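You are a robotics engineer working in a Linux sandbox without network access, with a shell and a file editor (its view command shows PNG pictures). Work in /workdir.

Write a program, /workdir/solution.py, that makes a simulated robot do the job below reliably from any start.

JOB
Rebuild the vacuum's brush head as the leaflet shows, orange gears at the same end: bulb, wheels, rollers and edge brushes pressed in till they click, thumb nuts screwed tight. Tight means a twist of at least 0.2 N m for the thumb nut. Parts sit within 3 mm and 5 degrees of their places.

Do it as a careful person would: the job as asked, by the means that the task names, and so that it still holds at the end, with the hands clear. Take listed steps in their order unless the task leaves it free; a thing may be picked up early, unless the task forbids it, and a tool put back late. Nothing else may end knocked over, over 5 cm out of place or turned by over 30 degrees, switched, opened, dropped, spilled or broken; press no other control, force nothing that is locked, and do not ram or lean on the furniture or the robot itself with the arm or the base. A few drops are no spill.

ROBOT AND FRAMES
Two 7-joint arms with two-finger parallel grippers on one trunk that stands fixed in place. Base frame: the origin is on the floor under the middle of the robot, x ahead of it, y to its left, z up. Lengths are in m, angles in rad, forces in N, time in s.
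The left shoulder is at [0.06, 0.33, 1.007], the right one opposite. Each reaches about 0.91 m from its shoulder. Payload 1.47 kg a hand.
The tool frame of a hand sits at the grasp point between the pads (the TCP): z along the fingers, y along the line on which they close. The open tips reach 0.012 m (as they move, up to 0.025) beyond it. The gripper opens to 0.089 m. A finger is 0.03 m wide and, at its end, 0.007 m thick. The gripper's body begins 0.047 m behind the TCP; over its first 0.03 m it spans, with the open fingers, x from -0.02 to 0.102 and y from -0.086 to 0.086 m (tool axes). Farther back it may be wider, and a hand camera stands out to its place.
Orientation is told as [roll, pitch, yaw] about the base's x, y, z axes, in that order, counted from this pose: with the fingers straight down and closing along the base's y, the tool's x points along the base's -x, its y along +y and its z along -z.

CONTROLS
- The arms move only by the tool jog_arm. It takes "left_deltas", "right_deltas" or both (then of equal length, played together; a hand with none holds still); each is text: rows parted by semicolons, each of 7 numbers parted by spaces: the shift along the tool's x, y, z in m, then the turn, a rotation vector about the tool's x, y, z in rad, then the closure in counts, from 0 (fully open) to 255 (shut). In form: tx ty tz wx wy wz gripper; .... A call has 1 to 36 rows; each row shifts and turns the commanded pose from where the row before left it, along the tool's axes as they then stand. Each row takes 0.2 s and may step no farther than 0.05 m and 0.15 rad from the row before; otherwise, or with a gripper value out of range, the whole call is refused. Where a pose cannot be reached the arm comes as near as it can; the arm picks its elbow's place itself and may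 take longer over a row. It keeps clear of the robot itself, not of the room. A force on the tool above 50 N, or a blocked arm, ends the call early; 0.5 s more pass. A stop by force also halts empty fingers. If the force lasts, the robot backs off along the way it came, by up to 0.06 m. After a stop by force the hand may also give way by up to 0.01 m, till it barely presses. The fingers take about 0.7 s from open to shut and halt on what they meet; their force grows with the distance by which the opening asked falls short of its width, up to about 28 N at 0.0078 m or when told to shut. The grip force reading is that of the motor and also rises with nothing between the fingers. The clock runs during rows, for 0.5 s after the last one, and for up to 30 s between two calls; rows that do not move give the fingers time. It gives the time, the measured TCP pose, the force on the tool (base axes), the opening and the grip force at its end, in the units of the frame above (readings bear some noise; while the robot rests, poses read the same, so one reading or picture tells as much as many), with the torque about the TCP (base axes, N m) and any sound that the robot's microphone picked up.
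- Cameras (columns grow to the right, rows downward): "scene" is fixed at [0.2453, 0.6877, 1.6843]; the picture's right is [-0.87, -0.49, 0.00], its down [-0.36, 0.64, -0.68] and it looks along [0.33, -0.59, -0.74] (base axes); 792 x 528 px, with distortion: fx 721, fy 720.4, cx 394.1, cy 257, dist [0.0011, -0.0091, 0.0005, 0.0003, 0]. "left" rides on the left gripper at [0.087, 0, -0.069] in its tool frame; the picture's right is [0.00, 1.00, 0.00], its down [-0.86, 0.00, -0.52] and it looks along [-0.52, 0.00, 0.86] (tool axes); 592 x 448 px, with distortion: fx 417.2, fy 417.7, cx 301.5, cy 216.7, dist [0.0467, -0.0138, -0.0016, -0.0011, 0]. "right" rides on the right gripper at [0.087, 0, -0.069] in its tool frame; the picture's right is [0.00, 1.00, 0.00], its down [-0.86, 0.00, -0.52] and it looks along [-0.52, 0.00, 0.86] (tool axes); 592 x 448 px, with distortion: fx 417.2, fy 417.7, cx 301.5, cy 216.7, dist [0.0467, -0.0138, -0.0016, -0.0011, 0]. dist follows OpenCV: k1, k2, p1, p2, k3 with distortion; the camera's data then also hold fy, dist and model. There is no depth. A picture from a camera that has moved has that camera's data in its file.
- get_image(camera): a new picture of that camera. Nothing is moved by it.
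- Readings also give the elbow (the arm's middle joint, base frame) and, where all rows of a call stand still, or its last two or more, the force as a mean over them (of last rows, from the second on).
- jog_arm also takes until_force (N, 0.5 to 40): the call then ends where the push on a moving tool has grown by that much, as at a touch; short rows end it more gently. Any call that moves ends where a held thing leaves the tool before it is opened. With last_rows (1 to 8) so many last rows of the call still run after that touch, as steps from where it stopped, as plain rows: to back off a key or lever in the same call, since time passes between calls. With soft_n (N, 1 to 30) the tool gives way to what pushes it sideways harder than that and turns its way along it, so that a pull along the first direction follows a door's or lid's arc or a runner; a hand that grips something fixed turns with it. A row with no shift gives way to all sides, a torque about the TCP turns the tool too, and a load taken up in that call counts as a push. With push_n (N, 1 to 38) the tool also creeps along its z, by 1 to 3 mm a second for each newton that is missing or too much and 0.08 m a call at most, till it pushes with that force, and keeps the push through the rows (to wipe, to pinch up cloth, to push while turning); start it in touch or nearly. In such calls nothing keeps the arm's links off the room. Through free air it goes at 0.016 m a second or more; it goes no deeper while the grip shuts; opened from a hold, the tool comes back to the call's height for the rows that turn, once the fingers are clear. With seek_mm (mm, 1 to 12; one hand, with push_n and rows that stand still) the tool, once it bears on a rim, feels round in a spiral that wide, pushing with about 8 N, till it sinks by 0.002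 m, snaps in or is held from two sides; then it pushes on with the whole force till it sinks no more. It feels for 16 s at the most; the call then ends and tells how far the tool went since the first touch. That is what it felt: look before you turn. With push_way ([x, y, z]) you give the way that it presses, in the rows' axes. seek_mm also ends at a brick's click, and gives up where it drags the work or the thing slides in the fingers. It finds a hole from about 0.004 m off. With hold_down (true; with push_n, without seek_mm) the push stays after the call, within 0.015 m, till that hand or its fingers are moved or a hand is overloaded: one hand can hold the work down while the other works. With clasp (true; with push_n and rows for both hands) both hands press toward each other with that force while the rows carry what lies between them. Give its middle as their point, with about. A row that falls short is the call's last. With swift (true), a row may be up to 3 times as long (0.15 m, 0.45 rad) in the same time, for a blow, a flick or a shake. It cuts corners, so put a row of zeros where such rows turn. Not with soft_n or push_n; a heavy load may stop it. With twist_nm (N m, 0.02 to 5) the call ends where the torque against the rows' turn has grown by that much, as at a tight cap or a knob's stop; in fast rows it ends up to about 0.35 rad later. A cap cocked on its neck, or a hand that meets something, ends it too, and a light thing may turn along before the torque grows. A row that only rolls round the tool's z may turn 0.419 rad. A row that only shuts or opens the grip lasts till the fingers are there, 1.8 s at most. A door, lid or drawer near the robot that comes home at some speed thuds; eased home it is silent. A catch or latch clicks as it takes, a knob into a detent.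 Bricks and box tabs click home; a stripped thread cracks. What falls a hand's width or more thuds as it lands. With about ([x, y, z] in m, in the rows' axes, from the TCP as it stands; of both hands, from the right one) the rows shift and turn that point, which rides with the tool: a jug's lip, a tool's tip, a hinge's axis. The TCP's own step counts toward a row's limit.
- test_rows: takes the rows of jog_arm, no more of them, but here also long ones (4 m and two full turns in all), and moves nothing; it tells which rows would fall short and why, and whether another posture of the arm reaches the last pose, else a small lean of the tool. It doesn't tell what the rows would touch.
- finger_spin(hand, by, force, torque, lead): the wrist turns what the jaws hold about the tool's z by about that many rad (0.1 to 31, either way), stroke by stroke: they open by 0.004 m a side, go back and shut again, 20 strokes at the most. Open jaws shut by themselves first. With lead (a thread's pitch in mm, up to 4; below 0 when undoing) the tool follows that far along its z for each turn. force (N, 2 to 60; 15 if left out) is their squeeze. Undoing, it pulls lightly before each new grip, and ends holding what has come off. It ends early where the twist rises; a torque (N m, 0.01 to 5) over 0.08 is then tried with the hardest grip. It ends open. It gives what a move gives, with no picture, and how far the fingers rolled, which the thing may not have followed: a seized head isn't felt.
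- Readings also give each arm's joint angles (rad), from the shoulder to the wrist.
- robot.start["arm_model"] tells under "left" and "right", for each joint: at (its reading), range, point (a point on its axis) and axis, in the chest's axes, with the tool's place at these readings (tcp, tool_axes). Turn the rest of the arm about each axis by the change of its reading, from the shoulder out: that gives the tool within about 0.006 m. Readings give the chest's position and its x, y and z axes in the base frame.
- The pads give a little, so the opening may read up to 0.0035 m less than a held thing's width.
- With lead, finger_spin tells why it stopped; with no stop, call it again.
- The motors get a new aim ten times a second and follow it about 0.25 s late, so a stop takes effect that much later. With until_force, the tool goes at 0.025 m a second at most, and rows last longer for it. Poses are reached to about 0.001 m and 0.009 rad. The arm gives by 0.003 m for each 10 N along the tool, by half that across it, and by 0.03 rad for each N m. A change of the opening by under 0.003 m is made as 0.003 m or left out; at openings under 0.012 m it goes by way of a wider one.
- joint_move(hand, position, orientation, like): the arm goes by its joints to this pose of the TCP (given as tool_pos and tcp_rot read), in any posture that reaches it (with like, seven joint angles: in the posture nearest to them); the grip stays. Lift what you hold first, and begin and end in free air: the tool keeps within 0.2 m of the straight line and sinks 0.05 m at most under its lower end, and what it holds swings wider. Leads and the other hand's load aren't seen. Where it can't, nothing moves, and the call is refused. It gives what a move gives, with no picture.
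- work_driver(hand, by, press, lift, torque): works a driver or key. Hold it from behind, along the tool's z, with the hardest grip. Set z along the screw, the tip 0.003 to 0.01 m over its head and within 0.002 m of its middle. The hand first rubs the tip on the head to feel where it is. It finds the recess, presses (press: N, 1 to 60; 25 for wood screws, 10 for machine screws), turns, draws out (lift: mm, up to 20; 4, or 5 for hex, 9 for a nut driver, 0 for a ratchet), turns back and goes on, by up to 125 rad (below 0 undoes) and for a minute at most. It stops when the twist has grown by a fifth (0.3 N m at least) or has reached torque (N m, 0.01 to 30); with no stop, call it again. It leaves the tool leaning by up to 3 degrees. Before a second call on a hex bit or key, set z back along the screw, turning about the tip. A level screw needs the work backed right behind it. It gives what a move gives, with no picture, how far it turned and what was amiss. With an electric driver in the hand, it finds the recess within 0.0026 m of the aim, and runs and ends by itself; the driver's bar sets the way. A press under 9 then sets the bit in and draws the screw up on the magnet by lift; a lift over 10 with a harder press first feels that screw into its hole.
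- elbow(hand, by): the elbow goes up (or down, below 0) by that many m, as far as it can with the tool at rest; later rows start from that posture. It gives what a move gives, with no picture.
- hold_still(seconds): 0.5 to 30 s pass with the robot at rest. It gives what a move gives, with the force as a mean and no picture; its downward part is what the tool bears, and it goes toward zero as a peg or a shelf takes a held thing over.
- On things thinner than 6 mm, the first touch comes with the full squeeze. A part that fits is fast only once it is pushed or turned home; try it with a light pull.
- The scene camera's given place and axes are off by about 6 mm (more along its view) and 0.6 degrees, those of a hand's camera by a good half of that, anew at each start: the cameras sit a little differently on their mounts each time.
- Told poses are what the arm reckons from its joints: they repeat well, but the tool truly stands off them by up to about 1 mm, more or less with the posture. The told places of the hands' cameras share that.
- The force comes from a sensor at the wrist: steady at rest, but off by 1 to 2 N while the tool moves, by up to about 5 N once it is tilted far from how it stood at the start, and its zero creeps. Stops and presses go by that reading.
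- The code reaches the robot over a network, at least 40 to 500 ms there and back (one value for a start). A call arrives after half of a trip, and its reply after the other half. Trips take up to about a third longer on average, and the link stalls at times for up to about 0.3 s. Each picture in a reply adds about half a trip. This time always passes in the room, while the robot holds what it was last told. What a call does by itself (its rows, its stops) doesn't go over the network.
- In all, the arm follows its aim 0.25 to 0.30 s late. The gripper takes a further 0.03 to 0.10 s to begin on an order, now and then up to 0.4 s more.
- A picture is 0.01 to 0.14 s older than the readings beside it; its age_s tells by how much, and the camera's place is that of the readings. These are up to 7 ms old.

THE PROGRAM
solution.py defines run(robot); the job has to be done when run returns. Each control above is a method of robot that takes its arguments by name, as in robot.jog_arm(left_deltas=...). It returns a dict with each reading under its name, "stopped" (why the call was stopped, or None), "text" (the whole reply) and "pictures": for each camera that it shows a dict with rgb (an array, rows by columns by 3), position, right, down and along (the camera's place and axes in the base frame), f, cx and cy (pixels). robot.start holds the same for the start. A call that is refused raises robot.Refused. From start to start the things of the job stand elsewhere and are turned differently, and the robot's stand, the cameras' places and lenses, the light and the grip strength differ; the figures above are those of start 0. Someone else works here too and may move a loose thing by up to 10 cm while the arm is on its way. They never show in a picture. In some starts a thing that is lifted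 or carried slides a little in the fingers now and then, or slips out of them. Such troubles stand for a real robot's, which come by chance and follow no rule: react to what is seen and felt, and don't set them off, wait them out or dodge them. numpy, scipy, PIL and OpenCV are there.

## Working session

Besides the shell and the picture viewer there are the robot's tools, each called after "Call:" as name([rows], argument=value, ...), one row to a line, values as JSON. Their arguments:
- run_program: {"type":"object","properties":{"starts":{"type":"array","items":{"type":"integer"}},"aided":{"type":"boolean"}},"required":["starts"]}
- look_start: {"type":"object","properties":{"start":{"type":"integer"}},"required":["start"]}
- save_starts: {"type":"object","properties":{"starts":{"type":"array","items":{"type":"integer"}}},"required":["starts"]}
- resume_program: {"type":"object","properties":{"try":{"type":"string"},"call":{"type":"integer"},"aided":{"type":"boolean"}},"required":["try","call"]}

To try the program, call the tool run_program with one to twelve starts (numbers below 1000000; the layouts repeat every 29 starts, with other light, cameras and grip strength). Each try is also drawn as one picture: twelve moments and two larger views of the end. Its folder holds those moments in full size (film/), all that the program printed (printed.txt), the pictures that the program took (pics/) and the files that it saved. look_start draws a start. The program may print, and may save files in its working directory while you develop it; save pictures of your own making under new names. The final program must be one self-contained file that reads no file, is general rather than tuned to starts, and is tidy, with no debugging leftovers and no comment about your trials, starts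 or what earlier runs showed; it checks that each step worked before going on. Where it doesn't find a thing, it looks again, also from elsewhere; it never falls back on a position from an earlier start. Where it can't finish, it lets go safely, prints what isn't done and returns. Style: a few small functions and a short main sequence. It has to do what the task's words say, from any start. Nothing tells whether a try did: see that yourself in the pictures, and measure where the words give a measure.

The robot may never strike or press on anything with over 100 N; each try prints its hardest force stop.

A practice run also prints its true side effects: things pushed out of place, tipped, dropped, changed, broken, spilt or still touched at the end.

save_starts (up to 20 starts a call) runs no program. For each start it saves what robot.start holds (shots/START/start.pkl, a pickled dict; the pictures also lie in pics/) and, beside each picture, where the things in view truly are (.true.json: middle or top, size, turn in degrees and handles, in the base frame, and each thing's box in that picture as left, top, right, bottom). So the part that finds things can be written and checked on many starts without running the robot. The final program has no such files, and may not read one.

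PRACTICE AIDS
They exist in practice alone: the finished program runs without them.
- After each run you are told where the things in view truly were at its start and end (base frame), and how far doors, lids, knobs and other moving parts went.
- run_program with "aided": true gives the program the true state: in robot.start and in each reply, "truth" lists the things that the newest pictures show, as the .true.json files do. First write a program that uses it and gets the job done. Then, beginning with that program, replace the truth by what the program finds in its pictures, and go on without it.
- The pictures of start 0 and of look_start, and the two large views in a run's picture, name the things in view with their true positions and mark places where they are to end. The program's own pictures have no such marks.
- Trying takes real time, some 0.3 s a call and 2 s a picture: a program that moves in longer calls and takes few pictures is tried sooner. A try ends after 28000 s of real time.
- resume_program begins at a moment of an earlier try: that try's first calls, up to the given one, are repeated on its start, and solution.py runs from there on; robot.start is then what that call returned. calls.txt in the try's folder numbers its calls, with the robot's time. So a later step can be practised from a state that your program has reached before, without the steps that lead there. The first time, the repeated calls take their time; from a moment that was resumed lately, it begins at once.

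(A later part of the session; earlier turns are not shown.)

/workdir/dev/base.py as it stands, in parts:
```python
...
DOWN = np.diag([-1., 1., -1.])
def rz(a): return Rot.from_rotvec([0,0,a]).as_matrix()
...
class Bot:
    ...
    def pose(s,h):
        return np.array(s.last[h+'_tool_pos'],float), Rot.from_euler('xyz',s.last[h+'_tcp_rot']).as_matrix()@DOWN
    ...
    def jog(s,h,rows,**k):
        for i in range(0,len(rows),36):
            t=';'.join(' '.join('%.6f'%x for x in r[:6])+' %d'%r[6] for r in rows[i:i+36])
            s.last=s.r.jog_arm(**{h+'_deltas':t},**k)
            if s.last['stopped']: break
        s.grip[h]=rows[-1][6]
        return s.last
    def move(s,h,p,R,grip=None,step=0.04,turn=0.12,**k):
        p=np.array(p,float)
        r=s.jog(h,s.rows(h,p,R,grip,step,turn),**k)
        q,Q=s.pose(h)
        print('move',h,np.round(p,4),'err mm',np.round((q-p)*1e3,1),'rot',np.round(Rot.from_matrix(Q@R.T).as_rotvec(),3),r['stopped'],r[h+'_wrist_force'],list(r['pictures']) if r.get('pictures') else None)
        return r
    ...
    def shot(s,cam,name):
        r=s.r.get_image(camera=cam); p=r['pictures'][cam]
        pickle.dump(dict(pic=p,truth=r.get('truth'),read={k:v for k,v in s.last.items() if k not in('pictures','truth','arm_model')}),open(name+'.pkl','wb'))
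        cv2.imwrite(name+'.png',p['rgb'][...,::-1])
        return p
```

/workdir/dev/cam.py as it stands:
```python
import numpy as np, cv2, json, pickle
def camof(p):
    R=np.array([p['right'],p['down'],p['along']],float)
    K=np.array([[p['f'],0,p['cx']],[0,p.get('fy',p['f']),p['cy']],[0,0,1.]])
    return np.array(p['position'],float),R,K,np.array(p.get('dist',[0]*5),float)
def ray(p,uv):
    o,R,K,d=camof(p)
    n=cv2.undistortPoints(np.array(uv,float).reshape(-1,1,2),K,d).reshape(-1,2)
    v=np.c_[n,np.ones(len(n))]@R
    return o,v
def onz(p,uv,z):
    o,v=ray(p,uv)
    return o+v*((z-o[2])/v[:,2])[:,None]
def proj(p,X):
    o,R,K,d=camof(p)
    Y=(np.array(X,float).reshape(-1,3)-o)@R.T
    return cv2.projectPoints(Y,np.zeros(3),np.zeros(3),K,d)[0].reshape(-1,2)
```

View /workdir/view/a.png

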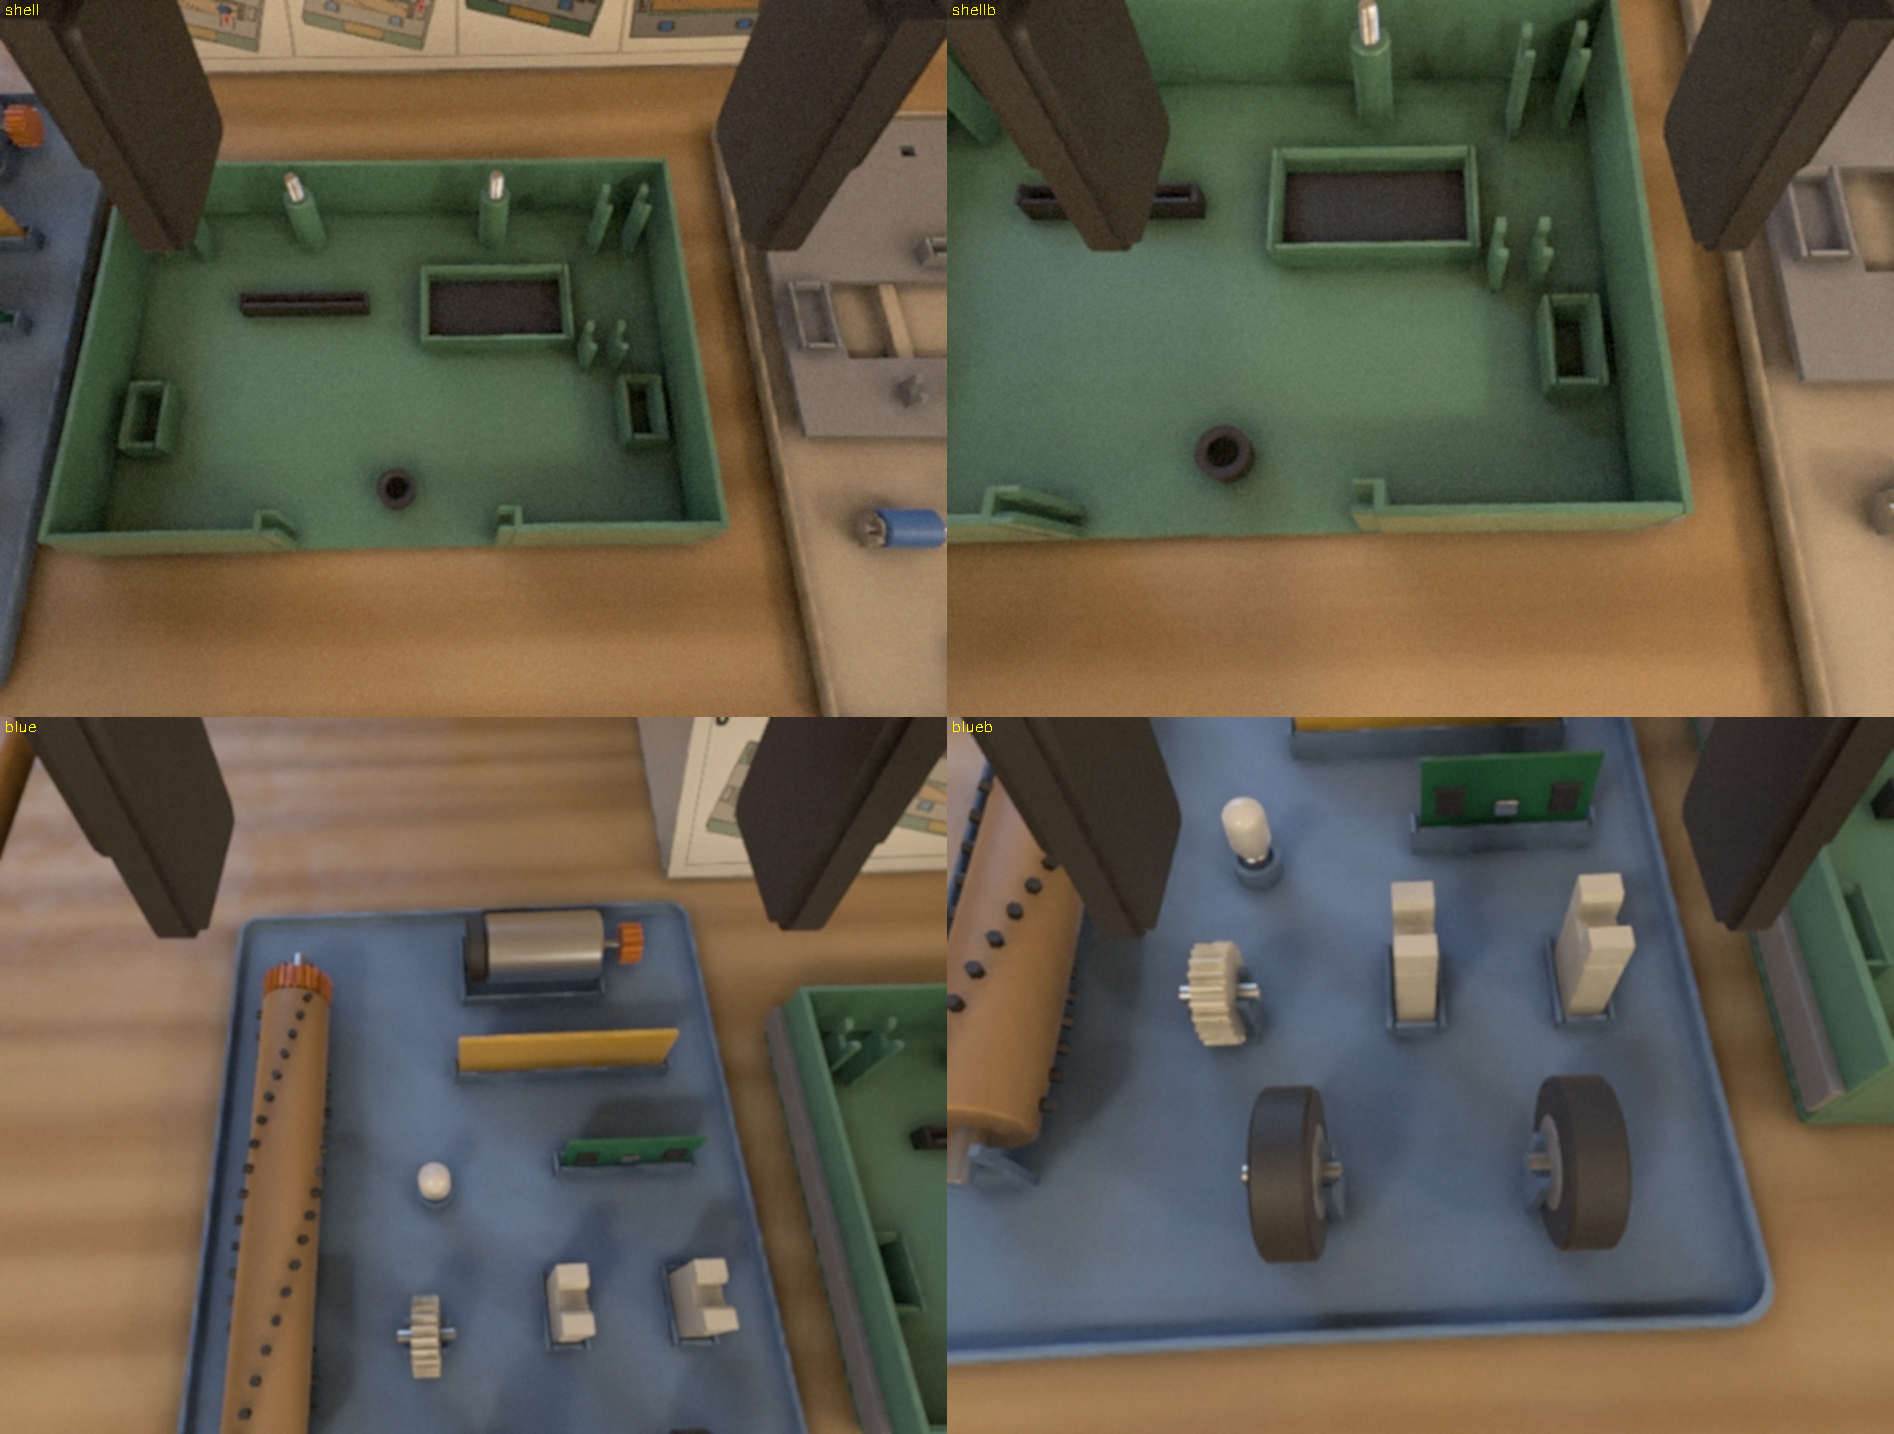

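View /workdir/view/b.png

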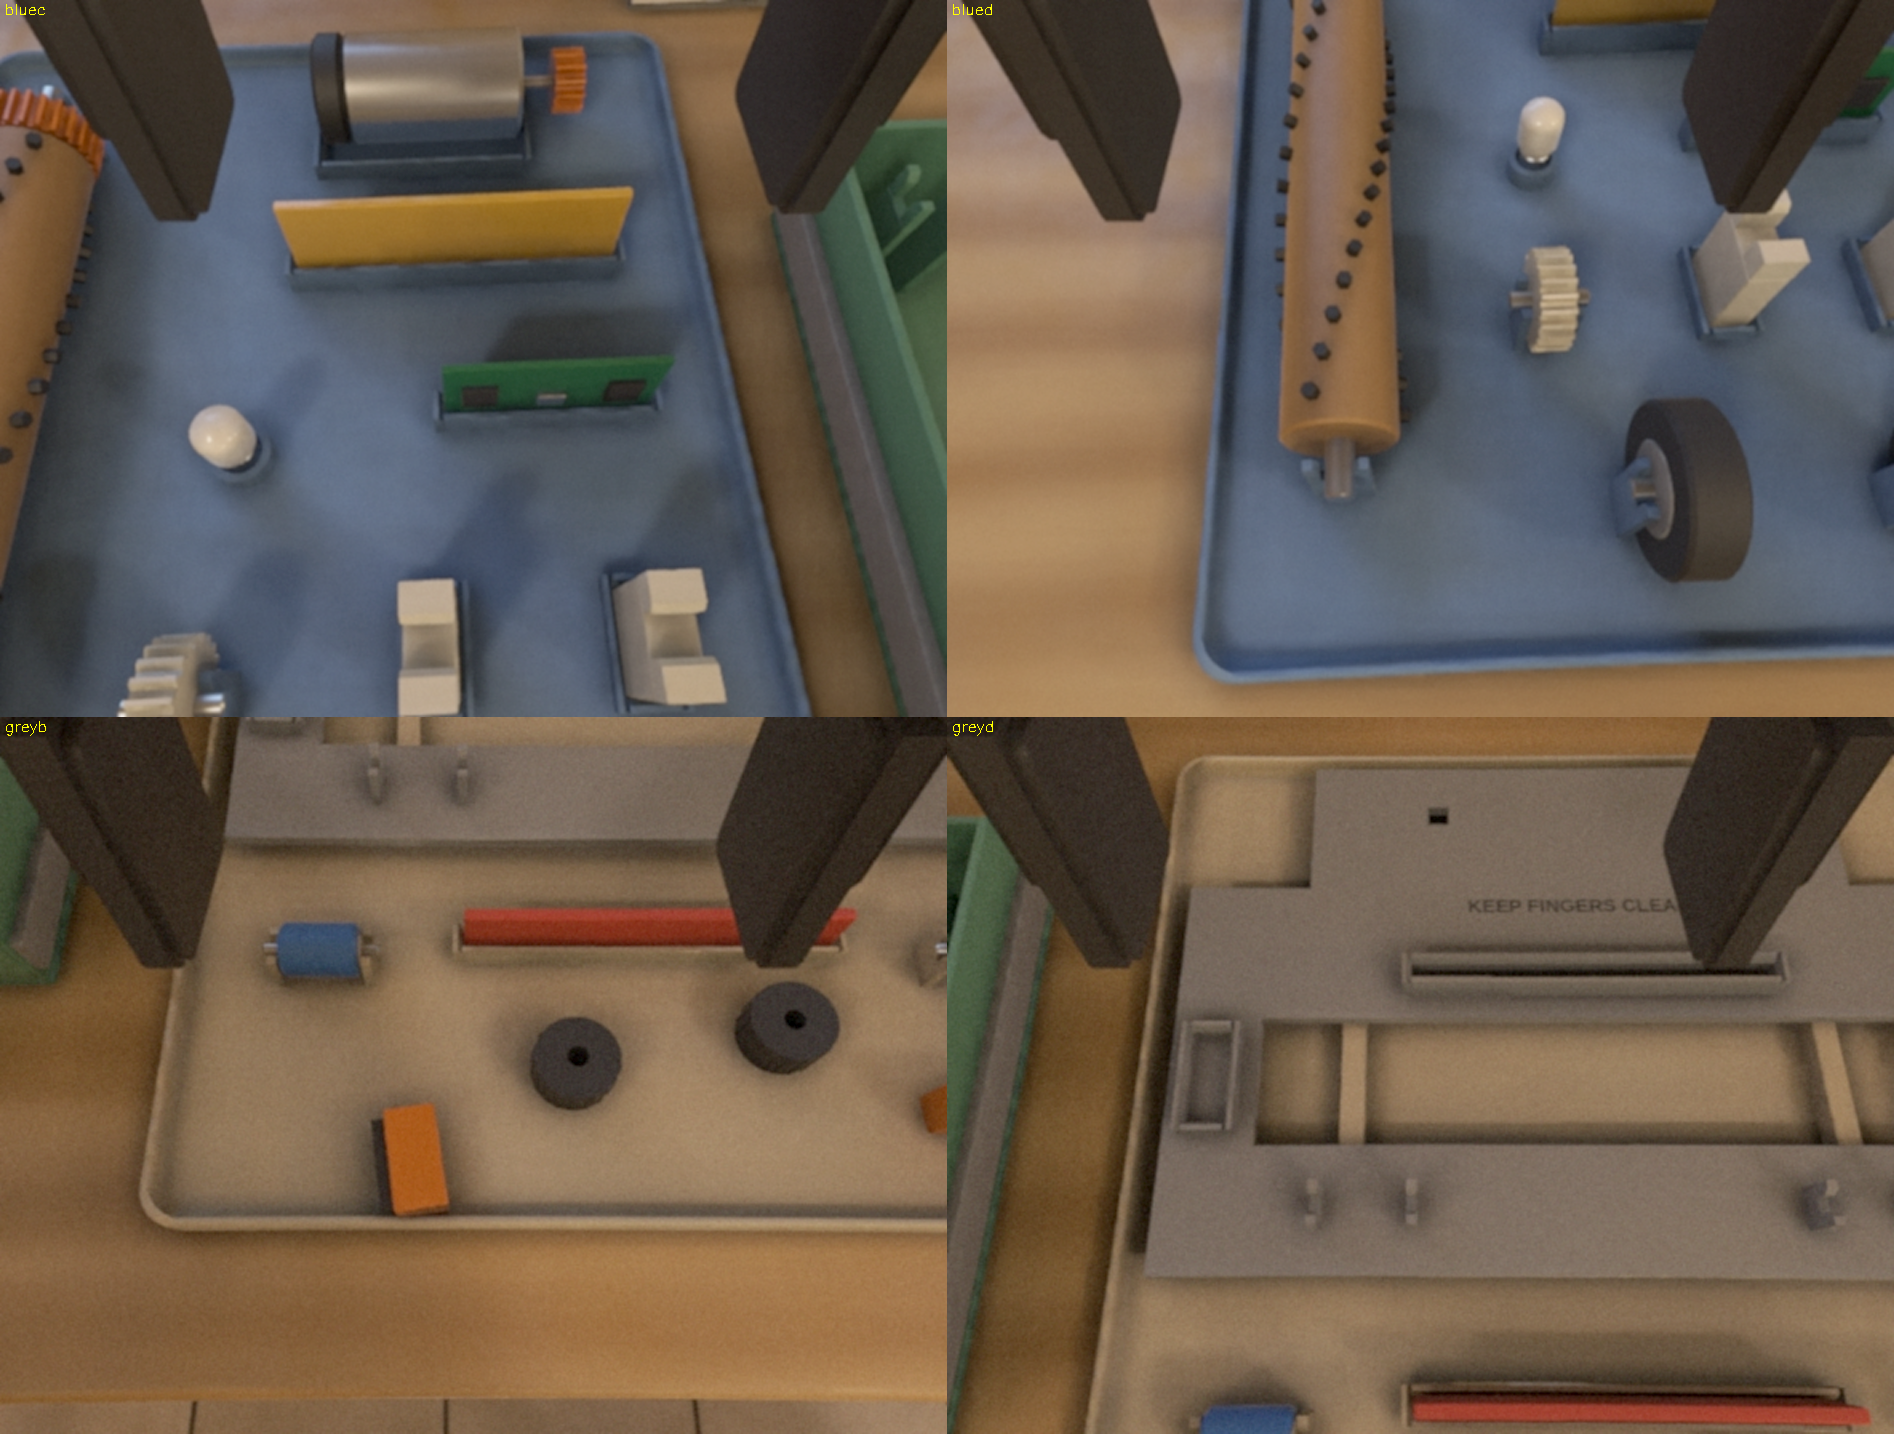

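```bash
cd /workdir; cat > dev/lay2.py <<'E'
import json,pickle,numpy as np,glob
def th(s):
    T={}
    for c in ['scene','left','right']:
        for t in json.load(open(f'shots/{s}/pics/000_{c}.true.json'))['things']:
            T[(t['name'],tuple(t['centre']))]=t
    D={}
    for k,t in sorted(T.items()): D.setdefault(t['name'],[]).append(t)
    return D
if __name__=='__main__':
  for s in range(29):
    D=th(s)
    f=lambda n:(D[n][0]['centre'][:2],D[n][0]['yaw'])
    r=lambda n,y:round(float(np.hypot(D[n][0]['centre'][0]-0.06,D[n][0]['centre'][1]-y)),3)
    print(s,'shell',*f('brush head shell'),'bulb',*f('headlamp bulb'),'plate',*f('sole plate'),'dy',round(f('headlamp bulb')[0][1]-f('sole plate')[0][1],3),'r lens',r('headlamp lens',.33),'motor',r('brush motor',.33),'plate',r('sole plate',-.33),'eb',D['edge brush'][0]['tilt'],D['edge brush'][0]['yaw'],'nut',D['thumb nut'][0]['tilt'], len(D))
E
python3 dev/lay2.py
```

```text
0 shell [0.698, -0.045] -89.0 bulb [0.702, 0.27] -88.0 plate [0.748, -0.38] -90.0 dy 0.65 r lens 0.718 motor 0.783 plate 0.69 eb 90 98.0 nut 0 14
1 shell [0.674, 0.095] -90.0 bulb [0.7, 0.431] -94.0 plate [0.754, -0.224] -87.0 dy 0.655 r lens 0.698 motor 0.763 plate 0.702 eb 0 3.0 nut 0 14
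2 shell [0.684, 0.01] 19.0 bulb [0.706, 0.321] -88.0 plate [0.748, -0.33] -90.0 dy 0.651 r lens 0.714 motor 0.78 plate 0.688 eb 0 0.0 nut 0 14
3 shell [0.741, 0.117] -6.0 bulb [0.751, 0.451] -90.0 plate [0.798, -0.23] -90.0 dy 0.681 r lens 0.755 motor 0.821 plate 0.745 eb 90 159.0 nut 0 14
4 shell [0.677, -0.093] -75.0 bulb [0.75, 0.252] -88.0 plate [0.798, -0.43] -90.0 dy 0.682 r lens 0.767 motor 0.832 plate 0.745 eb 0 0.0 nut 0 14
5 shell [0.691, -0.105] 15.0 bulb [0.698, 0.247] -89.0 plate [0.758, -0.422] -94.0 dy 0.669 r lens 0.716 motor 0.781 plate 0.704 eb 90 96.0 nut 0 14
6 shell [0.717, -0.052] -85.0 bulb [0.745, 0.267] -91.0 plate [0.802, -0.375] -89.0 dy 0.642 r lens 0.757 motor 0.823 plate 0.743 eb 0 1.0 nut 0 14
7 shell [0.679, 0.099] -93.0 bulb [0.684, 0.425] -86.0 plate [0.748, -0.23] -90.0 dy 0.655 r lens 0.691 motor 0.758 plate 0.695 eb 90 80.0 nut 0 14
8 shell [0.676, -0.025] 167.0 bulb [0.686, 0.296] -86.0 plate [0.748, -0.38] -90.0 dy 0.676 r lens 0.698 motor 0.764 plate 0.69 eb 0 0.0 nut 0 14
9 shell [0.671, 0.037] 173.0 bulb [0.696, 0.365] -96.0 plate [0.753, -0.283] -91.0 dy 0.648 r lens 0.692 motor 0.758 plate 0.695 eb 0 -1.0 nut 0 14
10 shell [0.682, -0.023] -10.0 bulb [0.701, 0.278] -91.0 plate [0.802, -0.405] 1.0 dy 0.683 r lens 0.712 motor 0.778 plate 0.746 eb 90 -78.0 nut 0 14
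11 shell [0.695, 0.058] 93.0 bulb [0.69, 0.375] -90.0 plate [0.748, -0.28] -90.0 dy 0.655 r lens 0.692 motor 0.759 plate 0.69 eb 0 0.0 nut 0 14
12 shell [0.731, 0.099] 1.0 bulb [0.75, 0.43] -92.0 plate [0.8, -0.241] -94.0 dy 0.671 r lens 0.751 motor 0.818 plate 0.745 eb 0 -4.0 nut 0 14
13 shell [0.714, 0.101] -82.0 bulb [0.736, 0.448] -80.0 plate [0.798, -0.23] -90.0 dy 0.678 r lens 0.751 motor 0.817 plate 0.745 eb 0 0.0 nut 0 14
14 shell [0.704, 0.057] -5.0 bulb [0.697, 0.45] -98.0 plate [0.763, -0.235] -91.0 dy 0.685 r lens 0.691 motor 0.756 plate 0.709 eb 90 103.0 nut 0 14
15 shell [0.616, 0.002] -82.0 bulb [0.692, 0.336] -92.0 plate [0.748, -0.33] -90.0 dy 0.666 r lens 0.694 motor 0.761 plate 0.688 eb 0 0.0 nut 0 14
16 shell [0.695, 0.14] -169.0 bulb [0.69, 0.444] -86.0 plate [0.757, -0.209] -88.0 dy 0.653 r lens 0.699 motor 0.765 plate 0.707 eb 90 92.0 nut 0 14
17 shell [0.674, -0.016] 159.0 bulb [0.698, 0.327] -97.0 plate [0.748, -0.33] -90.0 dy 0.657 r lens 0.695 motor 0.762 plate 0.688 eb 0 0.0 nut 0 14
18 shell [0.683, 0.08] 163.0 bulb [0.698, 0.395] -85.0 plate [0.748, -0.28] -90.0 dy 0.675 r lens 0.706 motor 0.772 plate 0.69 eb 90 3.0 nut 0 14
19 shell [0.695, 0.012] -88.0 bulb [0.736, 0.344] -87.0 plate [0.798, -0.33] -90.0 dy 0.674 r lens 0.743 motor 0.809 plate 0.738 eb 0 0.0 nut 0 14
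20 shell [0.669, -0.069] -165.0 bulb [0.698, 0.26] -100.0 plate [0.748, -0.38] -90.0 dy 0.64 r lens 0.703 motor 0.769 plate 0.69 eb 0 0.0 nut 0 14
21 shell [0.699, 0.109] -85.0 bulb [0.711, 0.434] -89.0 plate [0.75, -0.239] -93.0 dy 0.673 r lens 0.715 motor 0.782 plate 0.696 eb 0 -3.0 nut 0 14
22 shell [0.717, 0.038] -90.0 bulb [0.688, 0.363] -89.0 plate [0.761, -0.278] -89.0 dy 0.641 r lens 0.692 motor 0.759 plate 0.703 eb 0 1.0 nut 0 14
23 shell [0.703, 0.011] -23.0 bulb [0.689, 0.347] -90.0 plate [0.756, -0.318] -87.0 dy 0.665 r lens 0.693 motor 0.759 plate 0.696 eb 0 3.0 nut 0 14
24 shell [0.703, -0.079] -90.0 bulb [0.73, 0.245] -86.0 plate [0.814, -0.424] -88.0 dy 0.669 r lens 0.75 motor 0.815 plate 0.76 eb 0 2.0 nut 0 14
25 shell [0.695, -0.062] -167.0 bulb [0.705, 0.279] -92.0 plate [0.747, -0.379] -92.0 dy 0.658 r lens 0.715 motor 0.782 plate 0.689 eb 90 52.0 nut 0 14
26 shell [0.696, 0.02] -162.0 bulb [0.692, 0.347] -82.0 plate [0.756, -0.322] -87.0 dy 0.669 r lens 0.703 motor 0.769 plate 0.696 eb 0 3.0 nut 0 14
27 shell [0.723, -0.099] -84.0 bulb [0.736, 0.247] -83.0 plate [0.798, -0.43] -90.0 dy 0.677 r lens 0.759 motor 0.823 plate 0.745 eb 90 -118.0 nut 0 14
28 shell [0.714, 0.075] 179.0 bulb [0.736, 0.391] -88.0 plate [0.798, -0.28] -90.0 dy 0.671 r lens 0.739 motor 0.806 plate 0.74 eb 0 0.0 nut 0 14
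```

View /workdir/view/scenes1.png

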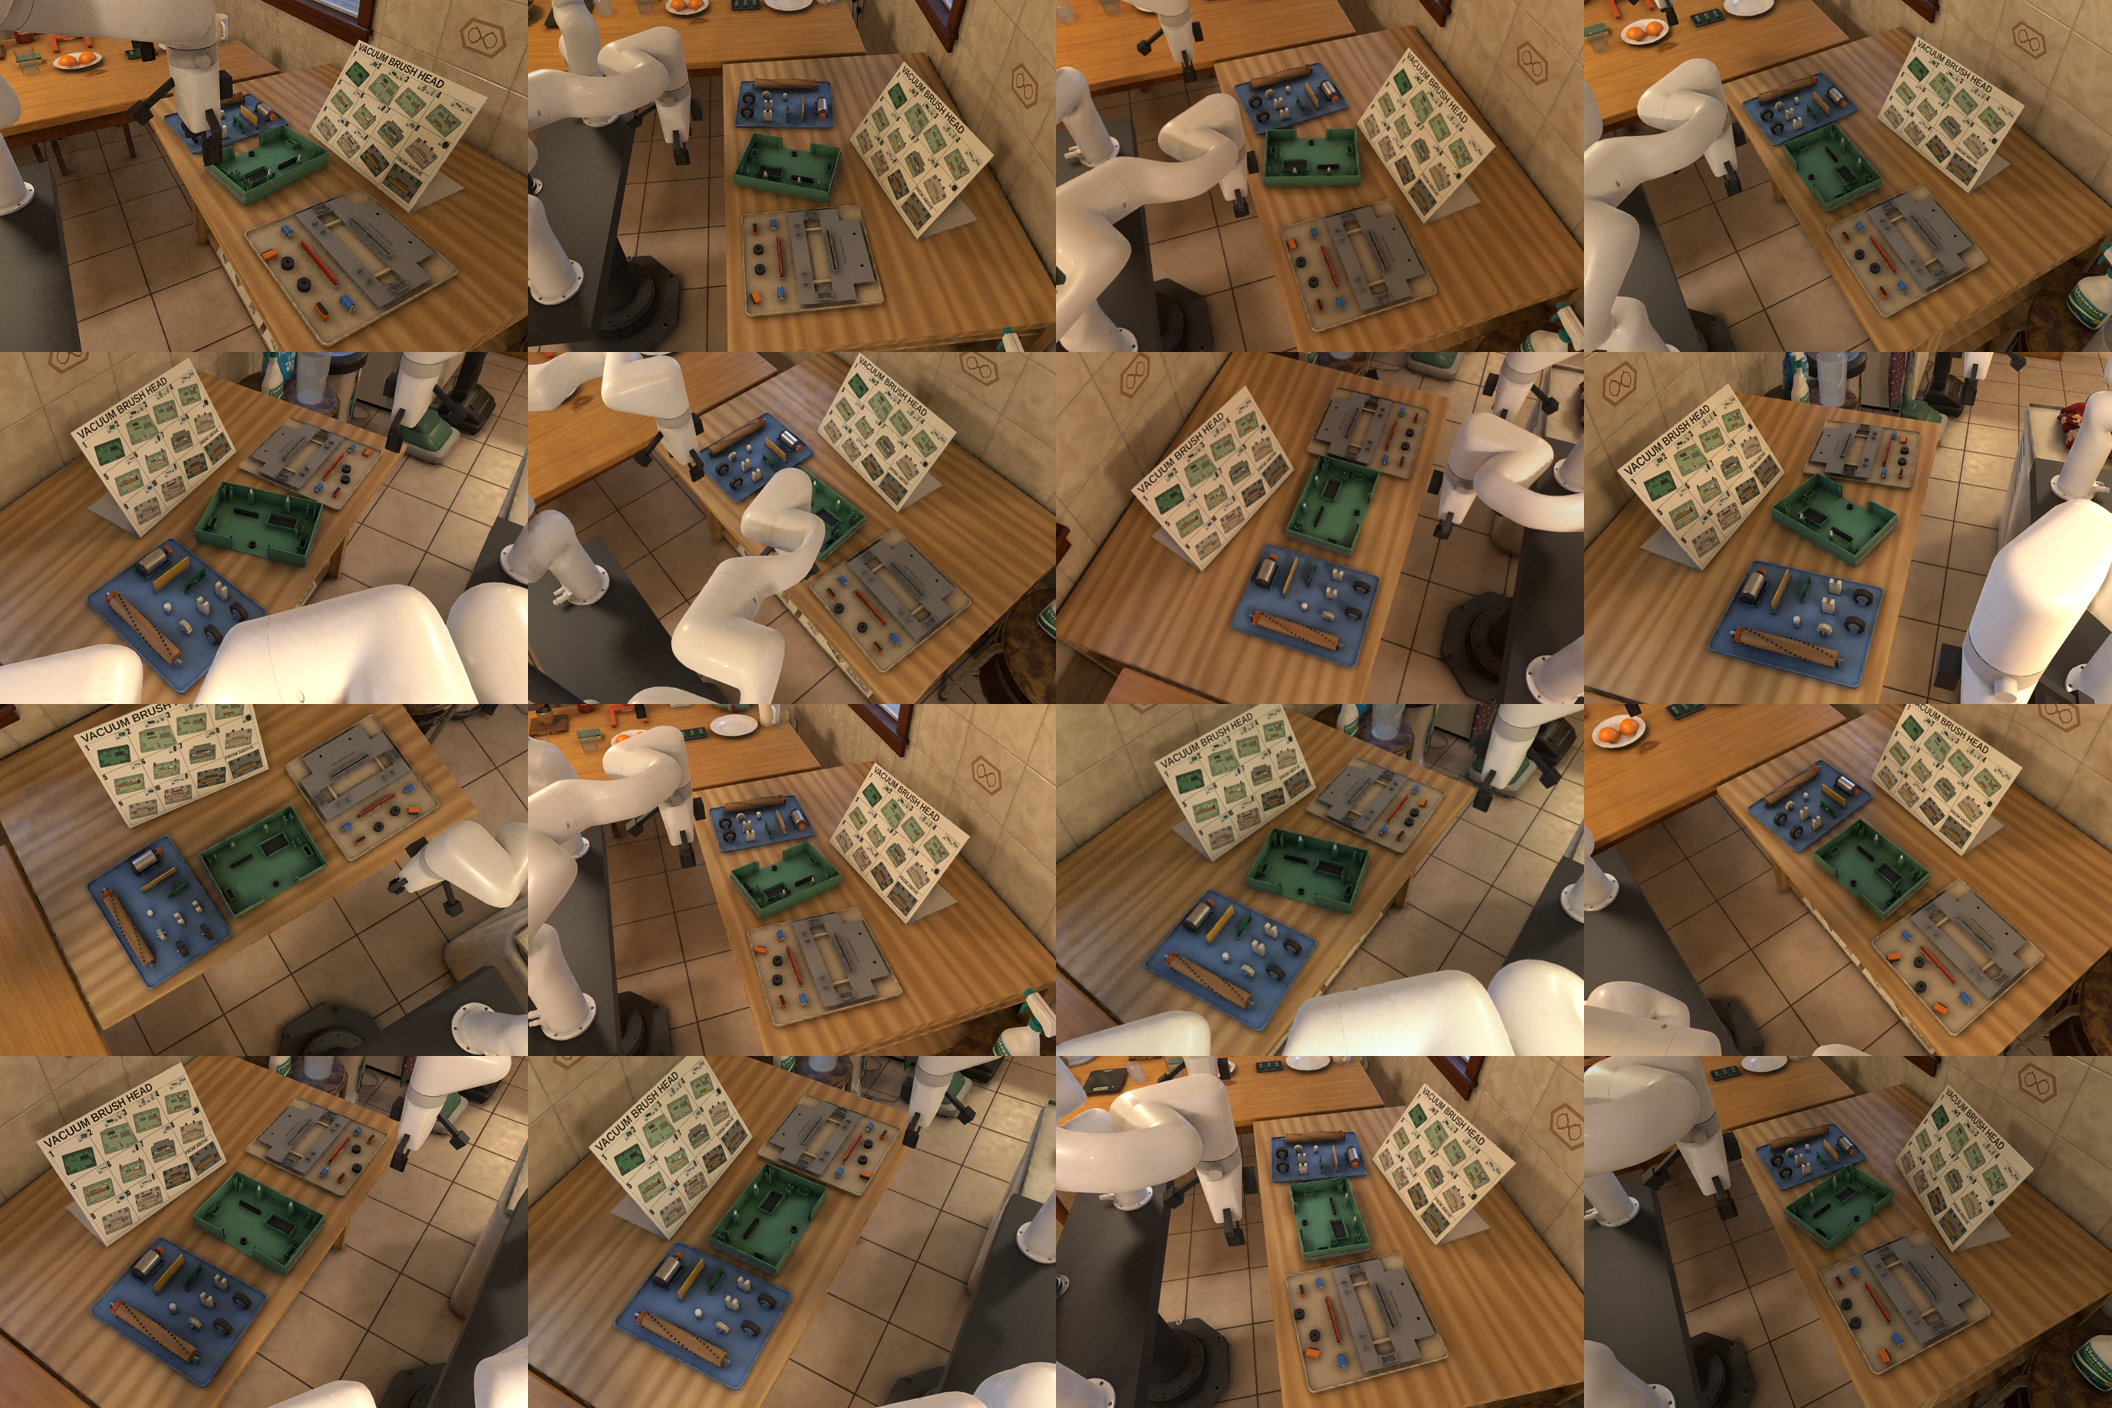

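```bash
cd /workdir; python3 - <<'E'
import pickle,numpy as np,sys
sys.path.insert(0,'dev')
from cam import *
for n in 'leaf0 leaf1 leaf4 leaf5 leaf6 shell shellb shellc grey greyd bluec bluee'.split():
    d=pickle.load(open(f'runs/004_start0/{n}.pkl','rb'));r=d['read'];h='left' if 'blue' in n else 'right'
    print(n,r[h+'_tool_pos'],r[h+'_joint angles'],r[h+'_elbow'],[ (k,v) for k,v in r.items() if not k.startswith(('left_','right_','chest','text'))])
d=pickle.load(open(f'runs/004_start0/shellc.pkl','rb'));print(d['read']['text']); print({k:v for k,v in d['pic'].items() if k!='rgb'})
d=pickle.load(open(f'runs/004_start0/greyb.pkl','rb'));print('table edge',onz(d['pic'],[(300,447-(1398-717)/1.6)],0.75))
print('tray edge',onz(d['pic'],[(300,447-(1228-717)/1.6)],0.76))
E
```

```text
leaf0 [0.7414, -0.0573, 0.9906] [2.826, -0.791, -2.089, 1.456, -1.203, 0.826, -2.129] [0.2899, -0.357, 1.1949] [('stopped', None), ('t', 4.3), ("right joints allow a turn about the tool's z of", [5.236, -0.873])]
leaf1 [0.8627, -0.1367, 1.0122] [3.042, -1.115, -2.117, 0.726, -1.117, 0.984, -2.601] [0.338, -0.313, 1.1108] [('stopped', None), ('t', 6.8), ("right joints allow a turn about the tool's z of", [5.585, -0.349])]
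leaf4 [0.8279, -0.0837, 0.9002] [3.061, -1.433, -1.56, 0.733, -1.676, 1.264, -2.473] [0.3529, -0.301, 1.048] [('stopped', None), ('t', 11.3), ('right hand out of reach, approached as far as the arm can', 'row 2 (row 2: joint 1 at its end (1 is at the shoulder); short by 0.03 m and 0.0 rad)'), ("right joints allow a turn about the tool's z of", [5.411, -0.524])]
leaf5 [0.8279, -0.0774, 0.902] [3.061, -1.431, -1.567, 0.749, -1.686, 1.25, -2.456] [0.3529, -0.301, 1.048] [('stopped', None), ('t', 12.2), ('right hand out of reach, approached as far as the arm can', 'row 1 (row 1: joint 1 at its end (1 is at the shoulder); short by 0.031 m and 0.052 rad)'), ("right joints allow a turn about the tool's z of", [5.411, -0.524])]
leaf6 [0.8273, -0.0758, 0.9052] [3.053, -1.428, -1.567, 0.764, -1.688, 1.246, -2.445] [0.3531, -0.303, 1.0489] [('stopped', None), ('t', 13.2), ('right hand out of reach, approached as far as the arm can', 'row 1 (row 1: joint 1 at its end (1 is at the shoulder); short by 0.034 m and 0.035 rad)'), ("right joints allow a turn about the tool's z of", [5.411, -0.524])]
shell [0.6346, -0.0778, 0.9899] [3.074, -1.182, -1.522, 0.775, -1.216, 1.988, -2.342] [0.333, -0.296, 1.1199] [('stopped', None), ('t', 17.3), ('right hand out of reach, approached as far as the arm can', 'row 4 (row 4: joint 1 at its end (1 is at the shoulder); short by 0.019 m and 0.017 rad)'), ("right joints allow a turn about the tool's z of", [5.411, -0.698])]
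shellb [0.6512, -0.11, 0.8941] [2.936, -1.302, -1.606, 0.937, -1.187, 1.845, -2.368] [0.3482, -0.3369, 1.083] [('stopped', None), ('t', 18.8), ("right joints allow a turn about the tool's z of", [5.585, -0.698])]
shellc [0.651, -0.0771, 0.8941] [3.053, -1.306, -1.627, 0.819, -1.192, 1.854, -2.368] [0.3469, -0.3031, 1.0812] [('stopped', None), ('t', 20.5), ('right hand out of reach, approached as far as the arm can', 'row 1 (row 1: joint 1 at its end (1 is at the shoulder); short by 0.004 m and 0.0 rad)'), ("right joints allow a turn about the tool's z of", [5.411, -0.698])]
grey [0.6524, -0.38, 0.9847] [2.496, -1.164, -1.52, 0.941, -1.182, 2.042, -2.77] [0.3061, -0.4489, 1.125] [('stopped', None), ('t', 22.9), ("right joints allow a turn about the tool's z of", [5.934, -0.175])]
greyd [0.7108, -0.3183, 0.8852] [2.833, -1.325, -1.663, 0.597, -1.292, 1.923, -2.831] [0.3478, -0.367, 1.074] [('stopped', None), ('t', 27.9), ("right joints allow a turn about the tool's z of", [5.934, -0.175])]
bluec [0.7257, 0.2002, 0.8702] [0.476, 1.325, -1.356, 0.56, 1.251, 1.794, 3.068] [0.3381, 0.2442, 1.0679] [('stopped', None), ('t', 41.2), ('left hand out of reach, approached as far as the arm can', 'row 4 (row 4: joint 7 at its end (1 is at the shoulder); short by 0.022 m and 0.0 rad)'), ("left joints allow a turn about the tool's z of", [6.109, 0.0])]
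bluee [0.7418, 0.3095, 0.8716] [0.225, 1.339, -1.306, 0.396, 1.215, 1.803, 2.978] [0.3521, 0.3151, 1.0609] [('stopped', None), ('t', 44.9), ('left hand out of reach, approached as far as the arm can', 'row 4 (row 4: the arm is stretched; short by 0.016 m and 0.0 rad)'), ("left joints allow a turn about the tool's z of", [6.109, 0.0])]
t: 20.5
left_tool_pos: [0.4758, 0.6363, 1.0365]
left_tcp_rot: [0.0, 0.0, -0.002]
left_wrist_force: [0.2, 0.2, 0.0]
left_ft_torque: [-0.03, 0.02, 0.0]
left_gripper_width: 0.0888
left_finger_force: 0.0
left_joint angles: [-0.417, 0.131, -0.234, 1.688, 0.031, 1.326, 2.484]
left_elbow: [0.1362, 0.3771, 1.291]
right_tool_pos: [0.651, -0.0771, 0.8941]
right_tcp_rot: [0.005, 0.201, -0.002]
right_wrist_force: [0.0, -0.1, -0.2]
right_ft_torque: [0.02, 0.02, 0.0]
right_gripper_width: 0.0888
right_finger_force: 0.1
right_joint angles: [3.053, -1.306, -1.627, 0.819, -1.192, 1.854, -2.368]
right_elbow: [0.3469, -0.3031, 1.0812]
right hand out of reach, approached as far as the arm can: row 1 (row 1: joint 1 at its end (1 is at the shoulder); short by 0.004 m and 0.0 rad)
right joints allow a turn about the tool's z of: [5.411, -0.698]
chest position: [0.0001, 0.0, 1.007]
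chest axes: [[1.0, 0.0, 0.0], [0.0, 1.0, 0.0], [0.0, 0.0, 1.0]]
{'position': array([ 0.5802, -0.0764,  0.9788]), 'right': array([0.0017, 1.    , 0.0063]), 'down': array([ 0.942 , -0.0037,  0.3356]), 'along': array([ 0.3356,  0.0053, -0.942 ]), 'f': 417.2, 'cx': 301.5, 'cy': 216.7, 'fy': 417.7, 'dist': array([ 0.0467, -0.0138, -0.0016, -0.0011,  0.    ]), 'model': 'radial', 'age_s': 0.031}
table edge [[ 0.48054392 -0.32025484  0.75      ]]
tray edge [[ 0.52406267 -0.32031263  0.76      ]]
```

```bash
cd /workdir; cat >> dev/base.py <<'E'
class Kin:
    def __init__(s,start,h):
        m=start['arm_model'][h]
        s.at=np.array(m['at']);s.rng=np.array(m['range']);s.pt=np.array(m['point'])+[0,0,start['chest position'][2]];s.ax=np.array(m['axis'],float)
        s.ax/=np.linalg.norm(s.ax,axis=1)[:,None]
        s.tcp=np.array(m['tcp'])+[0,0,start['chest position'][2]];s.R=Rot.from_matrix(np.array(m['tool_axes']).T).as_matrix()
    def fk(s,q):
        R=np.eye(3);t=np.zeros(3);A=[];P=[]
        Rs=Rot.from_rotvec(s.ax*(q-s.at)[:,None]).as_matrix()
        for i in range(7):
            A.append(R@s.ax[i]);P.append(R@s.pt[i]+t)
            t=t+R@(s.pt[i]-Rs[i]@s.pt[i]);R=R@Rs[i]
        p=R@s.tcp+t;A=np.array(A);P=np.array(P)
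        return p,R@s.R,np.vstack([np.cross(A,p-P).T,A.T]),P
    def ik(s,p,R,q,n=60):
        q=np.array(q,float)
        for i in range(n):
            a,B,J,_=s.fk(q)
            e=np.r_[p-a,Rot.from_matrix(R@B.T).as_rotvec()]
            J=np.vstack([J,[0,0,1,0,0,0,0]]);e=np.r_[e,-q[2]]
            d=np.linalg.solve(J.T@J+1e-4*np.eye(7),J.T@e)
            q+=d*min(1,0.5/max(np.abs(d).max(),1e-9))
            if np.abs(e).max()<1e-5:break
        return q,np.abs(e).max()
E
python3 - <<'E'
exec(open('dev/base.py').read())
np.set_printoptions(precision=3,suppress=True)
st=pickle.load(open('shots/0/start.pkl','rb'))
for h,y in(('left',.33),('right',-.33)):
    k=Kin(st,h)
    for yaw in(np.pi,2.5):
        q,e=k.ik(np.array([0.55,y-0.1,0.95]),rz(yaw)@DOWN,[0,0.3,0,1.5,0,1.2,0]);print(h,yaw,q,e)
    for n in ['greyd','bluee','shell']:
        r=pickle.load(open(f'runs/004_start0/{n}.pkl','rb'))['read']
        p,R,_,_=k.fk(np.array(r[h+'_joint angles']));print(p-r[h+'_tool_pos'],Rot.from_matrix(R@DOWN).as_euler('xyz')-r[h+'_tcp_rot'])
    print(k.fk(np.zeros(7))[:2],k.fk(np.zeros(7))[3],k.fk(np.zeros(7))[2][3:].T)
E
```

```text
left 3.141592653589793 [ 0.201  0.116  0.     1.952 -0.     1.074  0.201] 2.6606422700581334e-06
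left 2.5 [ 0.201  0.116  0.     1.951 -0.     1.074 -0.44 ] 4.37740610315096e-06
[0.    0.    0.001] [ 0.001 -0.002  0.001]
[ 0.     0.    -0.001] [ 0.    -0.001 -0.   ]
[ 0.    -0.001  0.   ] [ 0.001  0.001 -0.001]
(array([-0.041,  0.33 ,  1.889]), array([[-1., -0., -0.],
       [ 0., -1., -0.],
       [-0., -0.,  1.]])) [[ 0.06   0.33   1.007]
 [ 0.06   0.33   1.007]
 [ 0.06   0.33   1.3  ]
 [ 0.113  0.33   1.3  ]
 [ 0.035  0.33   1.643]
 [ 0.035  0.33   1.643]
 [-0.041  0.33   1.739]] [[ 0.  0. -1.]
 [ 0.  1.  0.]
 [ 0.  0. -1.]
 [ 0.  1.  0.]
 [ 0.  0. -1.]
 [ 0.  1.  0.]
 [ 0.  0. -1.]]
right 3.141592653589793 [-0.201  0.116 -0.     1.952 -0.     1.074 -0.201] 2.668303802577654e-06
right 2.5 [-0.201  0.116 -0.     1.952 -0.     1.074  0.44 ] 4.38822324555499e-06
[-0.    -0.001 -0.   ] [-0.     0.001 -0.001]
[ 0. -0. -0.] [ 0.    -0.001 -0.   ]
[-0.  0. -0.] [-0.001  0.     0.001]
(array([-0.041, -0.33 ,  1.889]), array([[-1.,  0.,  0.],
       [-0., -1., -0.],
       [ 0., -0.,  1.]])) [[ 0.06  -0.33   1.007]
 [ 0.06  -0.33   1.007]
 [ 0.06  -0.33   1.3  ]
 [ 0.113 -0.33   1.3  ]
 [ 0.035 -0.33   1.642]
 [ 0.035 -0.33   1.642]
 [-0.041 -0.33   1.739]] [[ 0.  0.  1.]
 [ 0.  1.  0.]
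 [ 0.  0.  1.]
 [ 0.  1. -0.]
 [ 0.  0.  1.]
 [-0.  1. -0.]
 [ 0. -0.  1.]]
```

```bash
cd /workdir; cat > dev/ex2.py <<'E'
def show(r,h): print('   ',r['t'],r[h+'_tool_pos'],r[h+'_tcp_rot'],'F',r[h+'_wrist_force'],'w',r[h+'_gripper_width'],r[h+'_finger_force'],r[h+'_joint angles'],r['stopped'],[(k,v) for k,v in r.items() if not k.startswith(('left_','right_','chest','text','truth','stopped','pictures','t')) and 'allow' not in k])
def jm(b,h,p,R):
    k=Kin(b.r.start,h)
    q,e=k.ik(np.array(p),R,[0,0.3,0,1.5,0,1.2,0])
    b.last=b.r.joint_move(hand=h,position=list(map(float,p)),orientation=Rot.from_matrix(R@DOWN).as_euler('xyz').tolist(),like=q.tolist())
    print('jm',q.round(2),e);show(b.last,h)
def run(robot):
    b=Bot(robot)
    A=rz(np.pi)@DOWN
    jm(b,'left',[0.5,0.33,1.0],A); print(b.last['text'])
    jm(b,'right',[0.5,-0.33,1.0],A)
    h='left'
    print('zero rows')
    for i in range(3): show(b.jog(h,[[0,0,0,0,0,0,0]]),h)
    print('small steps')
    for i in range(8): show(b.jog(h,[[0.0005,0,0,0,0,0,0]]),h)
    for i in range(8): show(b.jog(h,[[-0.0005,0,0,0,0,0,0]]),h)
    print('small turns')
    for i in range(6): show(b.jog(h,[[0,0,0,0,0,0.004,0]]),h)
    print('repeat move')
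    for i in range(4): show(b.move(h,[0.55,0.28,0.95],A),h)
    print('grip')
    for g in [0,40,80,120,160,200,230,255,230,200,120,0]:
        show(b.jog(h,[[0,0,0,0,0,0,g]]),h)
        if g in(0,120,200,255): b.shot(h,'grip%d'%g)
    # blue tray rim
    print('tray')
    p=np.array([0.5275,0.30,0.85])
    b.move(h,p,rz(np.pi/2)@DOWN,grip=170);show(b.last,h)
    b.shot(h,'rim0')
    b.move(h,[0.545,0.30,0.80],rz(np.pi/2)@DOWN,grip=255);show(b.last,h)
    b.move(h,[0.545,0.30,0.76],rz(np.pi/2)@DOWN,until_force=3);show(b.last,h)
    p,R=b.pose(h)
    b.move(h,p+[0,0,0.002],rz(np.pi/2)@DOWN);show(b.last,h)
    b.shot(h,'rim1')
    for i in range(6):
        p,R=b.pose(h)
        b.move(h,p+[-0.008,0,0.0],rz(np.pi/2)@DOWN,until_force=20);show(b.last,h)
    b.shot(h,'rim2')
    b.move(h,p+[0.003,0,0.1],rz(np.pi/2)@DOWN);show(b.last,h)
E
cat dev/base.py dev/ex2.py > solution.py
```

```text
(no output)
```

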